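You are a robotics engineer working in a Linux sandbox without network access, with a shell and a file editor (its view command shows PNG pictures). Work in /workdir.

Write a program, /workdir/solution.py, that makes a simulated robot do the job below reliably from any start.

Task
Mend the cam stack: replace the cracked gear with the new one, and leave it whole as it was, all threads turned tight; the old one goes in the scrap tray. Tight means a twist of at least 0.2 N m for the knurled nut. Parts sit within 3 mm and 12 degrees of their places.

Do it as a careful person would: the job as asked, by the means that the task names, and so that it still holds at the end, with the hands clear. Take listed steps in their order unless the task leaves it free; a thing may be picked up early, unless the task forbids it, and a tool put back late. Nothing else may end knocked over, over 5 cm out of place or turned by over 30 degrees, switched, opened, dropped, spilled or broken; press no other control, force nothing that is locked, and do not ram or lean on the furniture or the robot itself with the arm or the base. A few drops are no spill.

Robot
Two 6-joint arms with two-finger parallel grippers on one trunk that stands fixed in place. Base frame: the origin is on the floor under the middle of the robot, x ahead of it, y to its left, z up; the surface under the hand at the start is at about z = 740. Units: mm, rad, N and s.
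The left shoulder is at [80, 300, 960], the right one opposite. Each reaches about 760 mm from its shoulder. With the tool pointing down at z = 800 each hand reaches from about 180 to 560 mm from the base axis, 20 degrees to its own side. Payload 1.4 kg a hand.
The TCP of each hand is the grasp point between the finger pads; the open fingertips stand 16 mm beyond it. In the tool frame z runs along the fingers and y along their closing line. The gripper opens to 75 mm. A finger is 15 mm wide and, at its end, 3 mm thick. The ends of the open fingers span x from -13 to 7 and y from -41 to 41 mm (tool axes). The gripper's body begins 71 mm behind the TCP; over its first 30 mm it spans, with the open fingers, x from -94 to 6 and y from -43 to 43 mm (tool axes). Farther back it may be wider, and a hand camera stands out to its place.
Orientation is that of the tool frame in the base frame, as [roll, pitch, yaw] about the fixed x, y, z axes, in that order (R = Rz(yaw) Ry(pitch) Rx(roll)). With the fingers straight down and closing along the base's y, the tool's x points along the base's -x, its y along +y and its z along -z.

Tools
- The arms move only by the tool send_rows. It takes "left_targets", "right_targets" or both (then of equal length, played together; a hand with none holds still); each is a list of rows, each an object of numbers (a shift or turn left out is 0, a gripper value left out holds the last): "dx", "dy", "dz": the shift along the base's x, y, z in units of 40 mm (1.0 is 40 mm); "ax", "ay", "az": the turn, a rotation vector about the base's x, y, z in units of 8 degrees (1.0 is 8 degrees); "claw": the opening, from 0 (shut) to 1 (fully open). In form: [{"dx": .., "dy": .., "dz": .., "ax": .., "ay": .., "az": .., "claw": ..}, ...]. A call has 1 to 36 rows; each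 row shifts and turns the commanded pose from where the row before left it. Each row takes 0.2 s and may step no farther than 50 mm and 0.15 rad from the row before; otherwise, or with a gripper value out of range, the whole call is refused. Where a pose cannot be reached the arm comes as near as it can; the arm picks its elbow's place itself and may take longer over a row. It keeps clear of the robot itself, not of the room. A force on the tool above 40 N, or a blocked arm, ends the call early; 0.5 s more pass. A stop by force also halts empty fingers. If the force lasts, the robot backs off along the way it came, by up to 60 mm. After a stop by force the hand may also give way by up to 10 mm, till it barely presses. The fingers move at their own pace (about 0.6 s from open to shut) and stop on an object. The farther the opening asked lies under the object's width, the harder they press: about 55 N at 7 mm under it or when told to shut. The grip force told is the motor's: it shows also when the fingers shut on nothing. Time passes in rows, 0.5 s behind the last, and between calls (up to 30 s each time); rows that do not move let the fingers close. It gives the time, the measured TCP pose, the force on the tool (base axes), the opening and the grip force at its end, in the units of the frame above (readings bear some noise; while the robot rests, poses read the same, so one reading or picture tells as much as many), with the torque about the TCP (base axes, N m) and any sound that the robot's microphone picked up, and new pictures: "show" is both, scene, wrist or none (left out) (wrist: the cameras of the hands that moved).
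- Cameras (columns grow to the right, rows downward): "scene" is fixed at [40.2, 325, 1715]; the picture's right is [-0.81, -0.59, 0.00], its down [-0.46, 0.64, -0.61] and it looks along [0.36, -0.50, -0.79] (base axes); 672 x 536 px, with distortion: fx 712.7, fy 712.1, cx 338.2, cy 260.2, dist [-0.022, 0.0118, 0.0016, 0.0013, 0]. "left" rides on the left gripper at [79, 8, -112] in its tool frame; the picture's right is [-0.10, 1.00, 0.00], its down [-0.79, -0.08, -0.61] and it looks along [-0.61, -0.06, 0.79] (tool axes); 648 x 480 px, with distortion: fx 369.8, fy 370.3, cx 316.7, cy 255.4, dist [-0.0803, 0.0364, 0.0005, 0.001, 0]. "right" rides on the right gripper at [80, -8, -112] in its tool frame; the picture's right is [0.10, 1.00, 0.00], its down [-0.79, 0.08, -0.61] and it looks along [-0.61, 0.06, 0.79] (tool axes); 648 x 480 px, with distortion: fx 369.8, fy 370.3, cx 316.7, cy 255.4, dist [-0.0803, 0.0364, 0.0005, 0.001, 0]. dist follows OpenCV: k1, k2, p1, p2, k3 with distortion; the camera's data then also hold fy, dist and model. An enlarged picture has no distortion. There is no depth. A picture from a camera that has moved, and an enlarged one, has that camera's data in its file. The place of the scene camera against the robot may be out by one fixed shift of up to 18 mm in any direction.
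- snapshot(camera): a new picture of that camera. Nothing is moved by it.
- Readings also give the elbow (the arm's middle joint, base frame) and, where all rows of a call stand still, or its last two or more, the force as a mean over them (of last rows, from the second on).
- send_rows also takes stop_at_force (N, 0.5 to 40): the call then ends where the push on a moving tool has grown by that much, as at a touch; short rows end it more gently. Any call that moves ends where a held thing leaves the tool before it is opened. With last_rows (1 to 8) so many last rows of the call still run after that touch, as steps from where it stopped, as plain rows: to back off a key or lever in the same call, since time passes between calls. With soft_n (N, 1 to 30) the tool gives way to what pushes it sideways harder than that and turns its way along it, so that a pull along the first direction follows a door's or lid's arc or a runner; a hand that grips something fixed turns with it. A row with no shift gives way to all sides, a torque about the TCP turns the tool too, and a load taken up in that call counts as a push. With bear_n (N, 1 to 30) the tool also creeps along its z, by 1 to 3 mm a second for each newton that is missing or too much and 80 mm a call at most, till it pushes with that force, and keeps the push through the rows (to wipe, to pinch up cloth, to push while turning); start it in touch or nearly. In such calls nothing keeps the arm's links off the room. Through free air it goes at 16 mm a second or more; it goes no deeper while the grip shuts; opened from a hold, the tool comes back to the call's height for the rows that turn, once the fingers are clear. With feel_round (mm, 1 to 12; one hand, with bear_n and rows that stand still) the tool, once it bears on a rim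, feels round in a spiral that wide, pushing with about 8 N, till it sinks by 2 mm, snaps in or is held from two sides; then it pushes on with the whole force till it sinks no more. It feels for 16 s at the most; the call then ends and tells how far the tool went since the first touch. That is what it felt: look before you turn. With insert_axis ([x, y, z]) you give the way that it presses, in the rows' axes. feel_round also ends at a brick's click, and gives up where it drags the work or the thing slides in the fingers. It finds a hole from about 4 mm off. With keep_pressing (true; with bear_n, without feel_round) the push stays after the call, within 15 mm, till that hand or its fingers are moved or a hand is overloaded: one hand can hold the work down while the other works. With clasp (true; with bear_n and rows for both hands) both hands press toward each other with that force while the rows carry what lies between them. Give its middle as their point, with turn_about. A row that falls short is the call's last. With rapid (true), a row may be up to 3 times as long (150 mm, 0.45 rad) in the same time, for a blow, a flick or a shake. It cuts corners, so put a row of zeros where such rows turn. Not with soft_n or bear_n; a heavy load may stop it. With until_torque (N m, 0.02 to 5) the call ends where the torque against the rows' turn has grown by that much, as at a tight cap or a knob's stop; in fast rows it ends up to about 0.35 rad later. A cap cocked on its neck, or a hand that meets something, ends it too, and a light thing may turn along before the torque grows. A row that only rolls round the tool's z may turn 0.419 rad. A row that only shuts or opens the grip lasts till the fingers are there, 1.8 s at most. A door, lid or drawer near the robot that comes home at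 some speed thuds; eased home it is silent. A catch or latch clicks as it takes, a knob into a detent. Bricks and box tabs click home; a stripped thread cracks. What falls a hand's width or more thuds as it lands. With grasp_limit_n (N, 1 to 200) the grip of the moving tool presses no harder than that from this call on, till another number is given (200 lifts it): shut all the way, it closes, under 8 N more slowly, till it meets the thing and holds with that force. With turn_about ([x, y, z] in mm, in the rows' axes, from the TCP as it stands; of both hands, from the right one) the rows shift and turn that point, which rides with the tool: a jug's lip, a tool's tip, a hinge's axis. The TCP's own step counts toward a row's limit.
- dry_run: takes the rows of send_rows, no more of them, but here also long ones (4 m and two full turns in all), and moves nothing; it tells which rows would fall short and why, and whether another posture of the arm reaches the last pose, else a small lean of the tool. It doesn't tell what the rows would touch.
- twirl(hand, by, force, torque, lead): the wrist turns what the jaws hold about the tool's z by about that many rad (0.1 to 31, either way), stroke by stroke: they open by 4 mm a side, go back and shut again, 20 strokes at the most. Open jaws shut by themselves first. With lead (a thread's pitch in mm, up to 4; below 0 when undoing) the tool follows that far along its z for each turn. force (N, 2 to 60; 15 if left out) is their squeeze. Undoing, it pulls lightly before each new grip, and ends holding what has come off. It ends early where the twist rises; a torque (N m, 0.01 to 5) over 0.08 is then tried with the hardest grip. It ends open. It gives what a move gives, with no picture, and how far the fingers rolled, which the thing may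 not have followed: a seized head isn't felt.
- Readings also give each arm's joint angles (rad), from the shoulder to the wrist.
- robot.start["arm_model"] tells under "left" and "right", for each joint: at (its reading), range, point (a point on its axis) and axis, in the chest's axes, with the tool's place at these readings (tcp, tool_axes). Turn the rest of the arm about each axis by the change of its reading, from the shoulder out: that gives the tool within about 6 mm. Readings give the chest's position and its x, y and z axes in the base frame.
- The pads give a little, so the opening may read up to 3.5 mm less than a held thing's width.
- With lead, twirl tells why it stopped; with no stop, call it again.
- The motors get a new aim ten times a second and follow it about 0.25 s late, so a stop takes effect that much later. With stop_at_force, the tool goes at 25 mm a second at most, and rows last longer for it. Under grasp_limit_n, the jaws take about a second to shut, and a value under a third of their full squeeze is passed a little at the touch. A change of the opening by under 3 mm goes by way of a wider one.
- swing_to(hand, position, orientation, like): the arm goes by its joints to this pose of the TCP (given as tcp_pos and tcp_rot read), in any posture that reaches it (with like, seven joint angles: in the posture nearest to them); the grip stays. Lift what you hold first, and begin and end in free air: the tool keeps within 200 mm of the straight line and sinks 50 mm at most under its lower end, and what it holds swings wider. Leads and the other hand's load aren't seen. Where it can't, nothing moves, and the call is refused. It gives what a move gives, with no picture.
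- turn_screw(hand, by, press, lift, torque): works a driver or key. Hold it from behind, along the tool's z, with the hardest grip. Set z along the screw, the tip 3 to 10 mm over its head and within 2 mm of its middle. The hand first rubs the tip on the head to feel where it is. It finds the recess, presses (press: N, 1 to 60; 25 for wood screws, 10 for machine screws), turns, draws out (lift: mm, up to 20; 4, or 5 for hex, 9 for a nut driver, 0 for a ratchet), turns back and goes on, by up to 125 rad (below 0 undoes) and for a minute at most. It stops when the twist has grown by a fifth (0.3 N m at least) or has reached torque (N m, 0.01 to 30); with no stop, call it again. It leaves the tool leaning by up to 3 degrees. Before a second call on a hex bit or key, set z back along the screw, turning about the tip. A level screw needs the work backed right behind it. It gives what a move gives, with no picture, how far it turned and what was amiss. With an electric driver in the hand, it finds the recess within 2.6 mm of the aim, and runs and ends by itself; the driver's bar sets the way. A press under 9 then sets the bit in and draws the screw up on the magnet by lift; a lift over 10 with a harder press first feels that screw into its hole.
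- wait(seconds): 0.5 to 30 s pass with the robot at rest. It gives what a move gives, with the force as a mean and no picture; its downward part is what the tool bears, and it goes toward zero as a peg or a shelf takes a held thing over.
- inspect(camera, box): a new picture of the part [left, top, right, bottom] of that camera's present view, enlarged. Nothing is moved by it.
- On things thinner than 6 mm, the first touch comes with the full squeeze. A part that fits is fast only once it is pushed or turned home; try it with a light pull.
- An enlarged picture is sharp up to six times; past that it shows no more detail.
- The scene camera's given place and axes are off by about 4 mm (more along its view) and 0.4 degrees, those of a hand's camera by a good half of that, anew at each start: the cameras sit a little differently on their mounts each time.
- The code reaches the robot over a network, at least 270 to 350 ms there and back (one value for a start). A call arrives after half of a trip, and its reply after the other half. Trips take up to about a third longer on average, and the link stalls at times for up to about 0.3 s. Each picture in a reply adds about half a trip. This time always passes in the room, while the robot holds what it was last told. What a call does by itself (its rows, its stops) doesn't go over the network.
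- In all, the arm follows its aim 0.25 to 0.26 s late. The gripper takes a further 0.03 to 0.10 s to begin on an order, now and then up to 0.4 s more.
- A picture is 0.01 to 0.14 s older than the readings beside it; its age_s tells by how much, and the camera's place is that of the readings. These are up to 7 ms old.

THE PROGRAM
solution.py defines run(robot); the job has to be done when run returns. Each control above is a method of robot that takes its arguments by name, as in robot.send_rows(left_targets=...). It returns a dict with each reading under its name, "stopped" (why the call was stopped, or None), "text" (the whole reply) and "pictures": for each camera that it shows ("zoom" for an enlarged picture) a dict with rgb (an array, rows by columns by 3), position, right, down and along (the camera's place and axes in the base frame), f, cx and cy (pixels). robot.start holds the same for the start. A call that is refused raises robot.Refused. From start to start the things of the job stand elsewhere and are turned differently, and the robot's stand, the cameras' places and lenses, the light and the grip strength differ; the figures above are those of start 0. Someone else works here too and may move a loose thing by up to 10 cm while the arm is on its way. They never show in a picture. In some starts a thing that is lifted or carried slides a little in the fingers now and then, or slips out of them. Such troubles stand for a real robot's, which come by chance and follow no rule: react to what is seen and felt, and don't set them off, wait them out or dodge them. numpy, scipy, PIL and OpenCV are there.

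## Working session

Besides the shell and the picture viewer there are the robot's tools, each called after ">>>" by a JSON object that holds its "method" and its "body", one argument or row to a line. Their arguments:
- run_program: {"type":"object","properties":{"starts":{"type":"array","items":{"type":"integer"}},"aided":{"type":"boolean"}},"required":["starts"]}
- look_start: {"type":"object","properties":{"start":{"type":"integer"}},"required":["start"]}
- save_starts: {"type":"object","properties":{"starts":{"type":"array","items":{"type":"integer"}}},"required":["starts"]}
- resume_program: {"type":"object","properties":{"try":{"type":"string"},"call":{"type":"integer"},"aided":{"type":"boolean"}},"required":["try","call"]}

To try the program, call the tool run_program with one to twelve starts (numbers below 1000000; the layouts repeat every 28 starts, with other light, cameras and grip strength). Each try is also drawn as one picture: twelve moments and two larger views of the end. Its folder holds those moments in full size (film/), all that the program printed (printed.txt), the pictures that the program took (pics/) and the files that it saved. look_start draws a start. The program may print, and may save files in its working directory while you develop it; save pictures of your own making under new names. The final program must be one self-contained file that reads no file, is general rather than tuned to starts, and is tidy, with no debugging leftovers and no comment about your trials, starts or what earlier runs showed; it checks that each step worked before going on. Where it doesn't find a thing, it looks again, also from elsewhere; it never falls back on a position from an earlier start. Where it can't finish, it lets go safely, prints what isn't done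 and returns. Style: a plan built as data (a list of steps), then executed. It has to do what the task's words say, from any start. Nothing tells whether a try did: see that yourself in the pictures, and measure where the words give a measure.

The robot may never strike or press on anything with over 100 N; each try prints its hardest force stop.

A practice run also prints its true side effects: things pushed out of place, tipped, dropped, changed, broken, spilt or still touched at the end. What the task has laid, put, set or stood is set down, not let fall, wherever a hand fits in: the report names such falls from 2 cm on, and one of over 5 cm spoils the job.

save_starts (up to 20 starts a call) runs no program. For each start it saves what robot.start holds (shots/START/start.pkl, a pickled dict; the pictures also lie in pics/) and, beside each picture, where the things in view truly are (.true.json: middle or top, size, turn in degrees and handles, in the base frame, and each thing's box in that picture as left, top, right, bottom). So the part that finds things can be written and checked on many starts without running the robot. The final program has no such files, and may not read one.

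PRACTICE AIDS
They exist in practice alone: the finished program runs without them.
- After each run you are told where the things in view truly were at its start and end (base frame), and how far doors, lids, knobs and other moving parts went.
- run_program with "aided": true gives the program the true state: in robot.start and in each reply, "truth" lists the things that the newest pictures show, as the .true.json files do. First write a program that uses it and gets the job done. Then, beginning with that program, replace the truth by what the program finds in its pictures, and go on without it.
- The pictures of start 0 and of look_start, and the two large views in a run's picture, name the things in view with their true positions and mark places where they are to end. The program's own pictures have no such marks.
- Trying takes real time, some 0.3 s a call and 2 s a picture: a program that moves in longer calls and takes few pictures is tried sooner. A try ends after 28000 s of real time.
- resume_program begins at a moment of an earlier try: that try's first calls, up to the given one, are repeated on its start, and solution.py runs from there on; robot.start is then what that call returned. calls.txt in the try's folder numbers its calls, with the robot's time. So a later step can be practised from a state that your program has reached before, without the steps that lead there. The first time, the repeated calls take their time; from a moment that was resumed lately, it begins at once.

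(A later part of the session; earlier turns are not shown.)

```bash
cd /workdir && ls && cat mk.sh && wc -l src/*.py && cat src/e_job.py
```

```text
D.npy
__pycache__
dev
e1.py
e2.py
e3.py
e4.py
e5.py
e6.py
e7.py
e8.py
e9.py
ed.py
j1.py
j2.py
j3.py
mk.sh
mont.py
o.png
pics
runs
shots
solution.py
src
src_018
src_022
src_025
src_029
st.sh
start0
summ.py
t.py
t10.py
t11.py
t12.py
t13.py
t14.py
t15.py
t16.py
t17.py
t18.py
t19.py
t2.py
t20.py
t21.py
t22.py
t23.py
t24.py
t3.py
t30.py
t31.py
t32.py
t33.py
t34.py
t35.py
t36.py
t37.py
t38.py
t39.py
t4.py
t40.py
t41.py
t42.py
t43.py
t44.py
t45.py
t46.py
t47.py
t5.py
t50.py
t51.py
t52.py
t53.py
t54.py
t6.py
t7.py
t8.py
t9.py
tmp
tmp.png
v1.py
v2.py
v3.py
v4.py
#!/bin/bash
# mk.sh final | mk.sh STOP [run step]
cd /workdir
if [ "$1" = final ]; then cat src/*.py > solution.py; exit; fi
(cat src/*.py dev/harness.py; echo "STOP=${1:-99}"
if [ -n "$2" ]; then l=$(grep -a "^$3 " runs/$2/state.txt | tail -1); echo "STATE='$(echo $l | cut -d' ' -f3)'"; echo "resume at log index $(echo $l | cut -d' ' -f2)" >&2; else echo "STATE=None"; fi; [ -f dev/extra.py ] && cat dev/extra.py ) > solution.py
python3 -m py_compile solution.py
  124 src/a_geo.py
  111 src/b_parts.py
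  340 src/c_vision.py
  175 src/d_arm.py
  746 src/e_job.py
 1496 total


# ---------------------------------------------------------------- the job

WORLD = np.eye(4)
HEADING, STEEP = -35, 33
HEADINGS = range(-100, 150, 5)
LEANS = (-33, 41)
HOVER = TABLE + 50
IDLE_PLACE = np.array([300.0, 340.0, 1030.0])
SQUEEZE, HARDEST = 35, 200
TIGHT = 0.38    # N m as read at the wrist, which is well over the 0.2 asked for
RESTING = (30, 30, 0.3, 0.005, 0.005, 1)
THREADED = (0.4, 0.4, 0.3, 0.005, 0.005, 1)
CLIMBING = (0.25, 0.25, 3, 0.01, 0.01, 1)
HELD = (0.4, 0.4, 1, 0.015, 0.015, 1)
SPOTS = sorted(((x, y) for x in range(-204, 69, 17) for y in range(-229, 170, 17)),
               key=lambda p: np.hypot(p[0] + 68, p[1] + 110))
LOOKOUTS = [(x, y, heading) for x in (-200, -100, 10) for y, heading in ((-190, -15), (90, 15))]


@dataclass(eq=False)
class Part:
    """A thing of the job: what it may be, the height of its top on the stack, and where it was last seen."""
    shapes: list
    seat: float = None
    X: np.ndarray = None
    lost: bool = False

    @property
    def shape(self):
        return self.shapes[0]

    @property
    def on_shaft(self):
        return not self.lost and np.hypot(*self.X[:2, 3]) < 8

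    @property
    def depth(self):
        """How far down its wall the fingertips go."""
        return 9 if self.shape is NUT else min(0.53 * self.shape.height, 6.5)

    def held_well(self, depth):
        """Deep enough to hold; on the stack, not so deep that the next cam would come along."""
        return 2.7 < depth < self.shape.height - (2.6 if self.on_shaft and self.shape in CAMS else 0.5)

    @property
    def opening(self):
        return 2 * self.shape.radius + 15


def shaft(above):
    """The bodies of what sticks out of a part whose top is at this height."""
    pieces = ((SHOULDER, tube(6.4, above, SHOULDER)), (KEY_TOP, box((-9.3, -5), (-2.3, 2.3), (above + 1, KEY_TOP))),
              (STUD_TOP - 1, tube(4.3, max(above, SHOULDER), STUD_TOP)))
    return [body for top, body in pieces if above < top]


def less_shaft(view, X):
    return view.without(WORLD, shaft(X[2, 3] if np.hypot(*X[:2, 3]) < 8 else BOSS))


def spare_stud(T):
    """T, or so much higher that the gripper's underside stays off the stud."""
    return raised(T, max(0, UNDERSIDE + 2 - apply(inv(T), (0, 0, STUD_TOP))[2]))


def clearance(points, X, half, radius, top, wall=np.inf):
    """How far the points keep from an upright block with round corners, which is hollow if it has a wall."""
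    P = apply(inv(X), points)
    d = abs(P[:, :2]) - half
    outside = norm(np.maximum(d, 0), axis=1) + np.minimum(d.max(1), 0) - radius
    return np.max([outside, -wall - outside, P[:, 2] - top], axis=0).min()


def stack_hides(X, T):
    """Whether the stack stands between X and the camera of the hand at T."""
    line = np.linspace(X[:3, 3], apply(T, MOUNT[:3, 3]), 20)
    return ((norm(line[:, :2], axis=1) < 45) & (line[:, 2] < STUD_TOP + 15)).any()


def about(A, B, mm, degrees):
    d = offset(A, B)
    return norm(d[:3]) < mm and norm(d[3:]) < rad(degrees)


class Job:
    def __init__(self, robot):
        self.arm = Arm(robot)
        stacked = lambda shapes, seat: Part(list(shapes), seat, flat(0, 0, seat))
        self.old, self.plate, self.nut = stacked([OLD_GEAR], 790), stacked([PLATE], 858), stacked([NUT], 872.5)
        self.cams = [stacked(CAMS, seat) for seat in range(800, 851, 10)]
        self.new, self.tray = Part([NEW_GEAR], 790, WORLD, True), Part([TRAY], None, WORLD, True)
        self.parts = [self.old, self.new, *self.cams, self.plate, self.nut, self.tray]
        self.held = self.grip = None
        self.lean, self.askew = 10, False

    # ------------------------------------------------------------ seeing

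    def top(self):
        return max((p for p in self.parts if p.on_shaft and p is not self.held), key=lambda p: p.X[2, 3], default=None)

    def placed(self, skip=None):
        """The things known to lie on the table."""
        return [p for p in self.parts if not (p.lost or p.on_shaft or p is self.held or p is skip)]

    def measure(self, view, shape, X, spread, reach=8, turned=None):
        """Where a thing is that should be at X to within spread, or None. What stands still also teaches the arm."""
        view = less_shaft(view, X)
        guess, score = spot_part(view, shape, X, reach, turned or shape.swing)
        if score < 0.27:
            return None
        if shape is TRAY:
            return guess
        fit = fit_part(view, shape, guess)
        loose = spread in (HELD, RESTING)
        if fit.share < 0.45 or fit.count < 55 or not (loose or about(X, fit.X, 7, 180)):
            return None
        X = X @ flat(0, 0, 0, yaw_of(inv(X) @ fit.X))
        if spread is not HELD:
            self.arm.learn(view, fit, X, spread)
        return blend(X, spread, fit, loose)

    def less_stack(self, view):
        top = self.top()
        return view.without(WORLD, [tube(26, BASE_TOP + 10, top.X[2, 3] if top else BOSS), *shaft(BOSS), *WORM])

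    def sight_base(self, view, reach=0):
        X = flat(0, 0, BASE_TOP)
        guess, score = spot_base(view, X, reach) if reach else (X, 1)
        fit = fit_base(view if reach else self.less_stack(view), guess)
        if score > 0.2 and fit.count > 25 and fit.share > 0.45:
            self.arm.learn(view, fit, X, np.r_[[0.2] * 3, [0.001] * 3], trusted=True)
            return True

    def sight(self):
        """Look, and correct the grip and the arm by what shows. Returns the view less the hand and its load."""
        view = self.arm.view()
        if self.held:
            shape, X = self.held.shape, self.arm.tool() @ self.grip
            seen = self.measure(view, shape, X, HELD)
            if seen is None:
                seen = self.measure(view, shape, X, HELD, 16, 180)
            if seen is not None:
                X, self.grip = seen, inv(self.arm.tool()) @ seen
            view = view.without(X, [shape.body])
        self.sight_base(view)
        return view

    def seen(self, view, part, guesses, spread, reach=8, turned=None):
        """Whether the part shows at the best of these poses. If so, note where, and for a cam, which one it is."""
        options = [(shape, X) for shape in part.shapes for X in guesses]
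        shape, X = options[0]
        if len(options) > 1:
            scores = [spot_part(less_shaft(view, X), shape, X, reach, turned or shape.swing)[1] for shape, X in options]
            shape, X = options[np.argmax(scores)]
            if len(part.shapes) > 1 and max(scores) < 0.48:
                return False
        X = self.measure(view, shape, X, spread, reach, turned)
        if X is not None:
            part.X, part.lost = X, False
            for cam in self.cams:
                cam.shapes = [other for other in cam.shapes if (other is shape) == (cam is part)]
        return X is not None

    def seen_again(self, view, part, turned=180):
        """Whether the part is still about where it was."""
        if not part.on_shaft:
            return self.seen(self.less_stack(view), part, [part.X], RESTING, 14, turned)
        if part.shape is not NUT and abs(part.X[2, 3] - part.seat) < 2:
            return self.seen(view, part, [flat(0, 0, part.seat)], THREADED)
        return self.seen(view, part, [flat(0, 0, part.X[2, 3], yaw_of(part.X))], CLIMBING)

    def seen_on_shaft(self, part):
        """Look for a part at every height where it can come to rest on the shaft."""
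        self.travel(hand_at((0, 0, 900), HEADING, self.lean))
        seat = min(part.seat - part.shape.height, THREAD_TOP)
        feet = [foot for foot in (seat, seat + 8, KEY_TOP, SHOULDER, THREAD_TOP, STUD_TOP) if foot >= seat]
        return self.seen(self.sight(), part, [flat(0, 0, foot + part.shape.height) for foot in feet], CLIMBING, 6, 180)

    def find(self, part):
        """Search from here, then from places ever farther from where the part was last."""
        shape, ruled_out = part.shape, [box((-300, 400), (KIT_BORDER + 40, 700), [TABLE])]
        part.lost = True
        if part.X[2, 3] > BOSS and np.hypot(*part.X[:2, 3]) < 40 and self.seen_on_shaft(part):
            return
        lookouts = sorted(LOOKOUTS, key=lambda p: np.hypot(p[0] + 40 - part.X[0, 3], p[1] - part.X[1, 3]))
        for lookout in (None, *lookouts):
            if lookout:
                self.travel(hand_at((*lookout[:2], 930), lookout[2], self.lean))
            known = [apply(p.X, p.shape.body) for p in self.placed(self.tray)]
            view = self.less_stack(self.sight()).without(WORLD, ruled_out + known * (part is self.nut))
            X = flat(*apply(view.T, (0, 0, 0.8 * (view.T[2, 3] - TABLE)))[:2], TABLE + shape.height)
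            spots = [spot_nut(view, X, 200) if s is NUT else spot_part(view, s, X, 200, 180) for s in part.shapes]
            X, score = max(spots, key=lambda spot: spot[1])
            if score > 0.35:
                if self.seen_lying(X) if part is self.nut else self.seen_close_up(part, X):
                    return
                ruled_out.append(apply(X, shape.body))
        raise Trouble(f"the {shape.name} is nowhere to be seen")

    def close_up(self, shape, X, heading, lean):
        """A look at what lies at X, from as near to that heading and lean as the hand can get; or None."""
        options = ((abs(h - heading) + 4 * abs(tilt - lean) + 50 * k, T)
                   for h in HEADINGS[::2] for tilt in (self.lean, 2, 22, 33, 39)
                   for k, T in enumerate(self.facing(hand_axes(h, tilt), shape, X)) if not stack_hides(X, T))
        T = self.choose(options)
        if T is not None:
            self.travel(T, None if self.held else OPEN)
            return self.less_stack(self.sight())

    def seen_close_up(self, part, X):
        view = self.close_up(part.shape, X, 0, self.lean)
        return view is not None and self.seen(view, part, [X], RESTING, 25, 180)

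    def seen_lying(self, X):
        """Tell how the nut lies near X, from a flat look and a steep one."""
        scores = 0
        for heading, lean in ((50, 39), (-30, 2)):
            view = self.close_up(NUT, X, heading, lean)
            if view is None:
                return False
            more, poses = zip(*lies_of_nut(view, X))
            scores += np.array(more)
        if scores.max() > 0.25:
            self.nut.X, self.nut.lost = poses[np.argmax(scores)], False
        return not self.nut.lost

    def facing(self, R, shape, X):
        """Poses of the hand with these axes, near to far, from which a thing at X shows just past the fingertips."""
        sight = (130 + 1.3 * shape.radius) * np.array([0, -0.42, 1])
        return [pose(X[:3, 3] - R @ apply(self.arm.mount, far * sight), R) for far in (1, 1.15, 1.35, 1.6, 1.9)]

    # ------------------------------------------------------------ moving

    def room(self, points, skip=None):
        """How far these points keep from the known things."""
        blocks = [(WORLD, (0, 0), 27, STUD_TOP), (flat(8, 0, 0), (45, 62), 0, BASE_TOP),
                  (flat(36, 0, 0), (9, 55), 0, POST_TOP)]
        for part in self.placed(skip):
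            X, top = flat(*part.X[:2, 3], 0, yaw_of(part.X)), part.X[2, 3]
            blocks.append((X, TRAY.rim.max(0)[:2] - 8, 8, top, 3) if part is self.tray else
                          (X, (0, 0), part.shape.radius, top))
        return min((points[:, 1] - RIGHT_BORDER).min(), *(clearance(points, *block) for block in blocks))

    def outline(self, gap):
        """Points on the hand, its camera and its load, in the tool's frame."""
        cuts = np.reshape(fingers(gap), (-1, 2, 2, 3))
        load = apply(self.grip, self.held.shape.body) if self.held else np.zeros((0, 3))
        return np.r_[np.linspace(cuts[:, 0], cuts[:, 1], 3).reshape(-1, 3), HAND_BODY, load]

    def choose(self, options, gap=OPEN, skip=None):
        """The cheapest of these (cost, pose) that the hand can take, or None. Want of room adds to the cost."""
        outline, best, least = self.outline(gap), None, np.inf
        for cost, T in sorted(options, key=lambda option: option[0]):
            if cost < least and self.arm.reaches(T):
                room = self.room(apply(T, outline), skip)
                cost += 20 * max(0, 7 - room)
                if room > 1 and cost < least:
                    best, least = T, cost
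        return best

    def check(self, stopped):
        if self.held and self.arm.gap < 2 * self.held.shape.radius - 11:
            part, self.held = self.held, None
            part.X, part.lost = self.arm.tool() @ self.grip, True
            raise Trouble(f"the {part.shape.name} slipped from the fingers")
        if stopped:
            raise Trouble(stopped)

    def travel(self, goal, gap=None):
        """Up, across at the least height that clears all things, and down; the fingers move while it is up."""
        arm = self.arm
        start, outline = arm.tool(), np.r_[self.outline(arm.gap), self.outline(gap or arm.gap)]
        outline = outline[outline[:, 2] > -180]
        for height in np.arange(HOVER, 960, 12):
            ends = [arm.eased(raised(T, max(0, height - tip_height(T)))) for T in (start, goal)]
            up, over = (arm.true(q, arm.x) for q in ends)
            count = int(max(norm(offset(up, over)[:3]) / 40, norm(offset(up, over)[3:]) / 0.13)) + 1
            if all(self.room(apply(arm.true(q, arm.x), outline)) > 7 for q in np.linspace(*ends, 4 * count + 1)):
                break
        rise = int(abs(up[2, 3] - start[2, 3]) / 30) + 1
        way = [arm.reading(between(start, up, (k + 1) / rise)) for k in range(rise)]
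        self.check(arm.send(way + [arm.links.forward(q) for q in np.linspace(*ends, count + 1)[1:]]))
        if gap and abs(gap - arm.gap) > 2:
            self.check(arm.send([gap]))
        self.check(arm.glide(arm.true(arm.eased(goal), arm.x), 25))
< truncated lines 386-519 >
...urn self.less_stack(self.sight())

    def set_down(self, T, floor):
        part = self.held
        self.travel(raised(T, 25))
        if self.settle(raised(T, -1), 1.5, 2)[2] < -6:
            raise Trouble(f"the {part.shape.name} meets something")
        self.release()
        part.X = flat(*part.X[:2, 3], floor + part.shape.height, yaw_of(part.X))
        self.check(self.arm.glide(raised(T, 40), 20))
        part.lost = not self.seen_again(self.sight(), part)

    def free_spots(self, taken=()):
        """Places on the mat with room for a part, and for the hand that takes it up again."""
        for x, y in SPOTS:
            if self.room(np.array([(x, y, TABLE)])) > 39 and all(np.hypot(x - u, y - v) > 50 for u, v in taken):
                later = hand_at((x, y, TABLE + 5), HEADING, self.lean)
                if self.arm.reaches(later) and self.room(apply(later, self.outline(OPEN))) > 7:
                    yield x, y

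    def park(self):
        """Set the held part down on a free spot of the mat, turned for an easy grip later."""
        wanted = heading_of(inv(self.grip)) if self.held is not self.nut else HEADING
        taken = []
        for x, y in self.free_spots(taken):
            spot = flat(x, y, TABLE)
            T = self.choose((abs(wrap(h - wanted)), self.held_at(x, y, TABLE, h)) for h in HEADINGS)
            if T is not None:
                if is_free(self.preview(T, NEW_GEAR, spot), spot, 35):
                    return self.set_down(self.held_at(x, y, TABLE, heading_of(T)), TABLE)
                taken.append((x, y))
        raise Trouble("there is no free spot on the mat")

    def into_tray(self):
        """The hand's pose that rests the held part in the tray: in the middle and level, if the arm reaches."""
        options = ((abs(h) + 4 * np.hypot(x, y) + 8 * abs(tilt),
                    self.held_at(*apply(self.tray.X, (x, y, 0))[:2], TRAY_FLOOR, h, tilt))
                   for x in (0, -18, 18) for y in (0, -10, 10) for tilt in (0, 4, 8, 12, -8, -16)
                   for h in range(-60, 91, 15))
        return self.choose(options, self.held.opening)

    def in_tray(self, part):
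        inside = TRAY.rim.max(0)[:2] - 20
        return not (part.lost or self.tray.lost) and (abs(apply(inv(self.tray.X), part.X[:3, 3])[:2]) < inside).all()

    def threading_pose(self, foot, yaw=0):
        """The hand's pose that holds the part on the shaft's axis with its foot at this height."""
        heading = heading_of(inv(self.grip)) if self.held is not self.nut else HEADING
        return self.held_at(0, 0, foot, heading + yaw)

    def grip_suits(self):
        T = self.threading_pose(STUD_TOP + 7)
        return abs(heading_of(T) - HEADING) < 27 and self.arm.reaches(T) and -T[2, 2] > np.cos(rad(25))

    def align(self, foot, yaw=0):
        """Bring the held part over the shaft's axis, by sight."""
        for _ in range(4):
            self.sight_top(self.sight())
            goal = self.threading_pose(foot, yaw)
            if norm(self.arm.miss(goal) * (1, 1, 0.3)) < 0.7 and about(goal, self.arm.tool(), 5, 2):
                break
            self.check(self.arm.glide(goal, 5))
            self.settle(goal, 0.6)

    def sight_top(self, view):
        top = self.top()
        if top:
            self.seen_again(view, top)

    def lower_past(self, edge, foot):
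        """Lower the held part's foot past an edge of the shaft. Returns the yaw at which it went."""
        part = self.held
        for yaw in (0, 0, 7, -7, 0, 14, -14) if edge == KEY_TOP else (0,) * 6:
            if self.settle(self.threading_pose(foot, yaw), 1.5, 2, 5)[2] > -3:
                return yaw
            view = self.arm.view()
            self.sight_base(view.without(self.arm.tool() @ self.grip, [part.shape.body]))
            X = self.arm.tool() @ self.grip
            if abs(X[2, 3] - part.shape.height - edge) < 2.5:
                X = self.measure(view, part.shape, raised(X, edge + part.shape.height - X[2, 3]), (3, 3, 0.3, 0.02, 0.02, 1))
                self.grip = self.grip if X is None else inv(self.arm.tool()) @ X
            self.settle(self.threading_pose(edge + 4), 1)
            self.align(edge + 3)
        self.draw_off()
        self.park()
        raise Trouble(f"the {part.shape.name} does not go onto the shaft")

    # ------------------------------------------------------------ turning the nut

    def sweep(self):
        """The lean, and the first and last heading, of the widest stroke about the stud."""
        runs = []
        for lean in (8, 11, 5, 14):
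            free = "".join("x" if all(self.arm.reaches(hand_at((0, 0, z), h, lean)) for z in (861, 879)) else " " for h in HEADINGS)
            run = max(free.split(" "), key=len)
            first = HEADINGS[free.index(run)]
            runs.append((min(len(run), 34), -abs(lean - 8), lean, first, first + 5 * len(run) - 5))
        return max(runs)[2:]

    def close_on_nut(self, heading, lean, force):
        """Turn the open hand back to this heading, look at the nut and grip it."""
        arm, nut = self.arm, self.nut

        def grasp(heading, above=0):
            return hand_at((0, 0, max(nut.X[2, 3] - nut.depth, SHOULDER + 6.5) + above), heading, lean)

        if norm(arm.miss(grasp(heading_of(arm.tool())))) < 14:
            headings = np.linspace(heading_of(arm.tool()), heading, 11)
            self.check(arm.send([nut.opening, *(arm.reading(grasp(h, 3)) for h in headings)], rapid=True))
        else:
            self.travel(grasp(heading, nut.depth + 12), nut.opening)
        if not self.seen_again(self.sight(), nut):
            raise Trouble("the nut is not to be seen")
        self.settle(grasp(heading), 1.5, 4)
        self.check(arm.shut(force))
        if abs(arm.gap - 25) > 4:
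            raise Trouble("the fingers missed the nut")

    def stroke(self, first, last, lean, push, **options):
        """Turn the gripped nut from one heading to the other, following its thread."""
        arm = self.arm
        height = tip_height(arm.tool()) - push
        headings = np.linspace(first, last, int(abs(last - first) / (20 if options.get("rapid") else 8)) + 2)[1:]
        return arm.send([arm.reading(hand_at((0, 0, height + PITCH * (h - first) / 360), h, lean)) for h in headings], **options)

    # ------------------------------------------------------------ the steps

    def make_room(self):
        """The other hand only has to keep out of the way."""
        robot = self.arm.robot
        shift = (IDLE_PLACE - robot.start[IDLE_HAND + "_tcp_pos"]) / 40 / 10
        reply = robot.send_rows(**{IDLE_HAND + "_targets": [dict(zip(("dx", "dy", "dz"), shift.tolist()))] * 10})
        if norm(IDLE_PLACE - reply[IDLE_HAND + "_tcp_pos"]) > 50:
            print("The idle hand did not get all the way aside.")

    def survey(self):
        """Find the stack, and learn the arm's errors from several sides of it."""
        arm = self.arm
        for place in (None, (-60, 0), (-60, -120), (-60, 120), (-160, 0)):
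            if place:
                self.travel(hand_at((*place, 960), 0, 15))
            if self.sight_base(arm.view(), 200):
                break
        else:
            raise Trouble("the stack is nowhere to be seen")
        sightings = 0
        for x, y, z, heading, lean in ((-70, 0, 940, 0, 5), (-20, 20, 905, -45, 10), (-10, -20, 905, 70, 8), (0, 0, 900, 110, 10)):
            self.travel(hand_at((x, y, z), heading, lean))
            view = arm.view()
            sightings += bool(self.sight_base(view, 40)) + bool(self.sight_base(view))
            self.seen(view, self.nut, [flat(0, 0, self.nut.seat)], THREADED)
        if sightings < 5:
            raise Trouble("the stack's base is not to be seen")
        self.lean = next((lean for lean in (10, 13, 16) if arm.reaches(hand_at((0, 0, 892), HEADING, lean - 1))), 19)

    def unscrew(self):
        arm, nut = self.arm, self.nut
        lean, first, last = self.sweep()
        for count in range(40):
            seated = nut.X[2, 3] < nut.seat + 1
            self.close_on_nut(first, lean, 35 if seated else 15)
            grip = inv(arm.tool()) @ nut.X
            self.stroke(first, last, lean, -1, **({"until_torque": 1.5} if seated else {"rapid": True}))
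            nut.X = raised(nut.X, PITCH * (heading_of(arm.tool()) - first) / 360)
            if nut.X[2, 3] > THREAD_TOP + NUT.height - 2.5 or count > 15:
                before = arm.tool()
                arm.glide(raised(before, 8), 5)
                if arm.tool()[2, 3] > before[2, 3] + 3.5 and arm.gap > 20:
                    self.held, self.grip = nut, grip
                    return self.draw_off()
                arm.glide(before, 8)
        raise Trouble("the nut does not come off")

    def set_aside(self, part):
        self.take(part)
        self.park()

    def scrap(self, part):
        tray = self.tray
        if not self.held and self.in_tray(part):
            return
        self.take(part)
        for _ in range(4):
            if tray.lost:
                self.find(tray)
            X, T = tray.X, self.into_tray()
            if T is None:
                self.park()
                raise Trouble("the tray is out of reach")
            tray.lost = not self.seen_again(self.preview(T, TRAY, X), tray)
            T = self.into_tray()
            if T is not None and not tray.lost and about(X, tray.X, 10, 20):
                self.set_down(T, TRAY_FLOOR)
                break
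        if self.held or not self.in_tray(part):
            raise Trouble(f"the {part.shape.name} is not in the tray")

    def fit(self, part):
        """Thread a part onto the shaft and lower it to its seat; the nut, to the start of the thread."""
        seat = THREAD_TOP if part is self.nut else part.seat - part.shape.height
        for _ in range(4):
            self.take(part)
            if self.grip_suits():
                break
            self.park()
        else:
            raise Trouble(f"no grip on the {part.shape.name} suits the shaft")
        self.travel(self.threading_pose(STUD_TOP + 9))
        self.align(STUD_TOP + 4)
        yaw = 0
        for edge in (STUD_TOP, SHOULDER, KEY_TOP):
            if edge > seat:
                yaw = self.lower_past(edge, max(edge - 6, seat))
        self.settle(spare_stud(self.threading_pose(seat - 1, yaw)), 1.5, 2)
        self.release()
        self.check(self.arm.glide(raised(self.arm.tool(), 14)))
        part.X = flat(0, 0, seat + part.shape.height)
        if not self.seen(self.sight(), part, [part.X], CLIMBING) or abs(part.X[2, 3] - part.shape.height - seat) > 2:
            part.lost = True
            raise Trouble(f"the {part.shape.name} is not on its seat")

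    def ease_round(self, last):
        """Turn the gripped nut on in small steps, never backward. Returns whether it came to stand fast."""
        arm = self.arm
        while arm.gap > 20 and heading_of(arm.tool()) > last:
            step = 2 if arm.twist > TIGHT / 2 else 6
            aim = arm.true(arm.links.inverse(arm.aim), arm.x)
            self.check(arm.send([arm.reading(flat(0, 0, -PITCH * step / 360, -step) @ aim)]))
            if arm.twist > TIGHT and not arm.send([]) and arm.twist > TIGHT:
                return True
        return False

    def tighten(self):
        """Spin the nut down with a light grip; near the plate, turn it by feel."""
        arm, nut = self.arm, self.nut
        lean, last, first = self.sweep()
        for _ in range(30):
            near = nut.X[2, 3] < nut.seat + 0.5
            self.close_on_nut(first, lean, HARDEST if near else 12)
            if not near:
                self.stroke(first, last + 10, lean, 2, rapid=True)
            elif self.ease_round(last + 10):
                return self.check(arm.send([nut.opening]))
            nut.X = raised(nut.X, PITCH * (heading_of(arm.tool()) - first) / 360)
        raise Trouble("the nut does not get tight")

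    def check_stack(self):
        """A nut that has dragged the plate round does not hold, and it leaves the top cams askew."""
        cam = self.cams[-1]
        self.travel(hand_at((0, 0, cam.seat + 17), HEADING, self.lean), cam.opening)
        view = self.sight().without(WORLD, [apply(flat(0, 0, p.seat), p.shape.body) for p in (self.plate, self.nut)])
        guess, _ = spot_part(view, cam.shape, flat(0, 0, cam.seat), 4, 24)
        fit = fit_part(view, cam.shape, flat(0, 0, cam.seat, yaw_of(guess)))
        if fit.count < 55:
            raise Trouble("the top cam is not to be seen")
        self.askew = abs(yaw_of(fit.X)) > 8.5

    def withdraw(self):
        self.travel(hand_at((-150, -60, 930), 0, self.lean), OPEN)

    def recover(self):
        """After a trouble: empty fingers open, so that nothing is dragged along."""
        if not self.held:
            self.arm.send([68])


def strip(job):
    return [("unscrew the nut", job.unscrew),
            ("set the nut aside", job.set_aside, job.nut),
            ("set the pressure plate aside", job.set_aside, job.plate),
            *((f"set cam {k + 1} aside", job.set_aside, cam) for k, cam in reversed(list(enumerate(job.cams))))]


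def build(job):
    return [*((f"fit cam {k + 1}", job.fit, cam) for k, cam in enumerate(job.cams)),
            ("fit the pressure plate", job.fit, job.plate),
            ("put the nut on", job.fit, job.nut),
            ("tighten the nut", job.tighten),
            ("check the stack", job.check_stack)]


def plan(job):
    """The steps in their order: (what it does, the method, its arguments)."""
    return [("move the other hand aside", job.make_room),
            ("find the stack", job.survey),
            ("find the new gear", job.find, job.new),
            ("find the scrap tray", job.find, job.tray),
            *strip(job),
            ("scrap the cracked gear", job.scrap, job.old),
            ("fit the new gear", job.fit, job.new),
            *build(job)]


def attempt(job, name, step, *arguments):
    for _ in range(8):
        try:
            step(*arguments)
            return True
        except Trouble as trouble:
            print(f"{name}: {trouble}")
            job.recover()
    return False


def execute(job, steps):
    """Do the steps in their order. Returns the names of those that are not done."""
    for k, step in enumerate(steps):
        if not attempt(job, *step):
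            return [name for name, *_ in steps[k:]]
    return []


def run(robot):
    job = Job(robot)
    undone = execute(job, plan(job))
    for _ in range(2):
        if job.askew and not undone:
            print("The cams were dragged askew, so the stack is built anew.")
            undone = execute(job, strip(job) + build(job))
    if job.held:
        attempt(job, "let go", job.park)
    attempt(job, "clear the hand", job.withdraw)
    if undone or job.askew:
        print("Not done:", "; ".join(undone or ["set the cams straight under a tight nut"]))
    else:
        print("The cam stack is mended.")
```

```bash
cd /workdir && sed -n 255,400p src/e_job.py
```

```text
        for cost, T in sorted(options, key=lambda option: option[0]):
            if cost < least and self.arm.reaches(T):
                room = self.room(apply(T, outline), skip)
                cost += 20 * max(0, 7 - room)
                if room > 1 and cost < least:
                    best, least = T, cost
        return best

    def check(self, stopped):
        if self.held and self.arm.gap < 2 * self.held.shape.radius - 11:
            part, self.held = self.held, None
            part.X, part.lost = self.arm.tool() @ self.grip, True
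            raise Trouble(f"the {part.shape.name} slipped from the fingers")
        if stopped:
            raise Trouble(stopped)

    def travel(self, goal, gap=None):
        """Up, across at the least height that clears all things, and down; the fingers move while it is up."""
        arm = self.arm
        start, outline = arm.tool(), np.r_[self.outline(arm.gap), self.outline(gap or arm.gap)]
        outline = outline[outline[:, 2] > -180]
        for height in np.arange(HOVER, 960, 12):
            ends = [arm.eased(raised(T, max(0, height - tip_height(T)))) for T in (start, goal)]
            up, over = (arm.true(q, arm.x) for q in ends)
            count = int(max(norm(offset(up, over)[:3]) / 40, norm(offset(up, over)[3:]) / 0.13)) + 1
            if all(self.room(apply(arm.true(q, arm.x), outline)) > 7 for q in np.linspace(*ends, 4 * count + 1)):
                break
        rise = int(abs(up[2, 3] - start[2, 3]) / 30) + 1
        way = [arm.reading(between(start, up, (k + 1) / rise)) for k in range(rise)]
        self.check(arm.send(way + [arm.links.forward(q) for q in np.linspace(*ends, count + 1)[1:]]))
        if gap and abs(gap - arm.gap) > 2:
            self.check(arm.send([gap]))
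        self.check(arm.glide(arm.true(arm.eased(goal), arm.x), 25))

    def settle(self, goal, within=1.0, tries=3, step=8):
        """Go to the goal by the readings. Returns how far the hand stays off it."""
        for _ in range(tries):
            if norm(self.arm.miss(goal) * (1, 1, 0.8)) < within:
                break
            self.check(self.arm.glide(goal, step))
        return self.arm.miss(goal)

    def release(self):
        part, self.held = self.held, None
        part.X = self.arm.tool() @ self.grip
        self.check(self.arm.send([part.opening]))

    # ------------------------------------------------------------ taking and placing

    def grasp_for(self, part):
        """The hand's pose on a part, so that it will have the usual heading when the keyway faces the key."""
        yaw = yaw_of(part.X)
        X = flat(*part.X[:3, 3], yaw) if part.on_shaft else part.X

        def grasp(heading, lean):
            return X @ hand_at((0, 0, -part.depth), heading - yaw, lean)

        if part.on_shaft:
            steep = part is self.old or grasp(HEADING, self.lean)[2, 3] < spare_stud(grasp(HEADING, self.lean))[2, 3] - 2.5
            return spare_stud(grasp(0, STEEP) if steep else grasp(HEADING, self.lean))
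        wanted = HEADING + (yaw if part is not self.nut else 0)
        usual = STEEP if part is self.old else self.lean
        options = ((abs(wrap(h - wanted)) + 4 * abs(lean - usual), grasp(h, lean))
                   for h in HEADINGS for lean in range(usual % 4, 42, 4))
        T = self.choose(options, part.opening, part)
        if T is None:
            raise Trouble(f"the hand cannot get at the {part.shape.name}")
        return T

    def take(self, part):
        arm = self.arm
        if self.held is part:
            return
        looked = False
        for _ in range(7):
            if part.lost:
                self.find(part)
            if part is self.nut and tilt_of(part.X) > 30:
                self.turn_nut_over()
                continue
            T = self.grasp_for(part)
            hover = raised(T, part.depth + 14 if part.on_shaft else HOVER - TABLE - 10)
            if looked and about(hover, arm.tool(), 9, 12):
                break
            self.travel(hover, part.opening)
            looked = self.seen_again(self.sight(), part)
            part.lost = not looked
        else:
            raise Trouble(f"the {part.shape.name} is not where it seemed to be")
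        self.settle(T, 1.3, 5)
        self.check(arm.shut(SQUEEZE))
        if abs(arm.gap - 2 * part.shape.radius + 2) > 7:
            part.lost = True
            raise Trouble(f"the fingers missed the {part.shape.name}")
        self.seen_again(self.sight(), part, part.shape.swing)
        if not part.held_well(-apply(inv(part.X) @ arm.tool(), TIP)[2]):
            raise Trouble(f"the fingers came to the wrong height on the {part.shape.name}")
        self.held, self.grip = part, inv(arm.tool()) @ part.X
        if part.on_shaft:
            self.draw_off()

    def turn_nut_over(self):
        """Grip the tumbled nut across its head and swing it as far toward upright as the hand can lean."""
        arm, nut = self.arm, self.nut
        tilt, facing = tilt_of(nut.X), np.degrees(np.arctan2(nut.X[1, 2], nut.X[0, 2]))
        ways = [(h, 1) for h in HEADINGS] + [(h, -1) for h in HEADINGS] if tilt > 150 else [
            (wrap(facing), 1), (wrap(facing + 180), -1)]

        def grasp(heading, lean):
            T = hand_at(apply(nut.X, (0, 0, -NUT.wall / 2)), heading, lean) @ flat(0, 0, 7)
            return raised(T, max(0, TABLE + 1.5 - apply(T, self.outline(nut.opening))[:, 2].min()))

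        def swung(lean, way):
            return np.clip(lean + way * tilt, *LEANS)

        options = [(abs(h - 25) / 10 + max(lean, 0) / 3 - abs(swung(lean, way) - lean), grasp(h, lean), h, lean, way)
                   for h, way in ways for lean in np.linspace(*LEANS, 8)]
        T = self.choose((option[:2] for option in options), nut.opening, nut)
        if T is None:
            raise Trouble("the hand cannot get at the tumbled nut")
        heading, lean, way = next(option[2:] for option in options if option[1] is T)
        self.travel(raised(T, 35), nut.opening)
        lies = lies_of_nut(self.less_stack(self.sight()), nut.X, 12)
        score, X = max(lies, key=lambda lie: lie[1][:3, 2] @ nut.X[:3, 2])
        nut.X = X if score > 0.04 else nut.X
        self.settle(grasp(heading, lean), 1.3, 4)
        nut.lost = True
        self.check(arm.shut(SQUEEZE))
        if abs(arm.gap - 25) > 4:
            raise Trouble("the fingers missed the tumbled nut")
        self.held, self.grip = nut, inv(arm.tool()) @ nut.X
        try:
            lowered = (raised(T, TABLE + 1 - apply(T, self.outline(arm.gap))[:, 2].min())
                       for spot, _ in zip(self.free_spots(), range(12))
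                       for T in (hand_at((*spot, TABLE), h, swung(lean, way)) for h in HEADINGS[::3]))
            T = self.choose((abs(heading_of(T)) + k / 3, T) for k, T in enumerate(lowered))
            T = arm.tool() if T is None else T
            self.travel(raised(T, 20))
            self.settle(T, 1.5, 2)
            self.release()
        finally:
            self.held = None
        self.check(arm.glide(raised(T, 45), 20))

    def draw_off(self):
        """Lift the held part off the shaft."""
```

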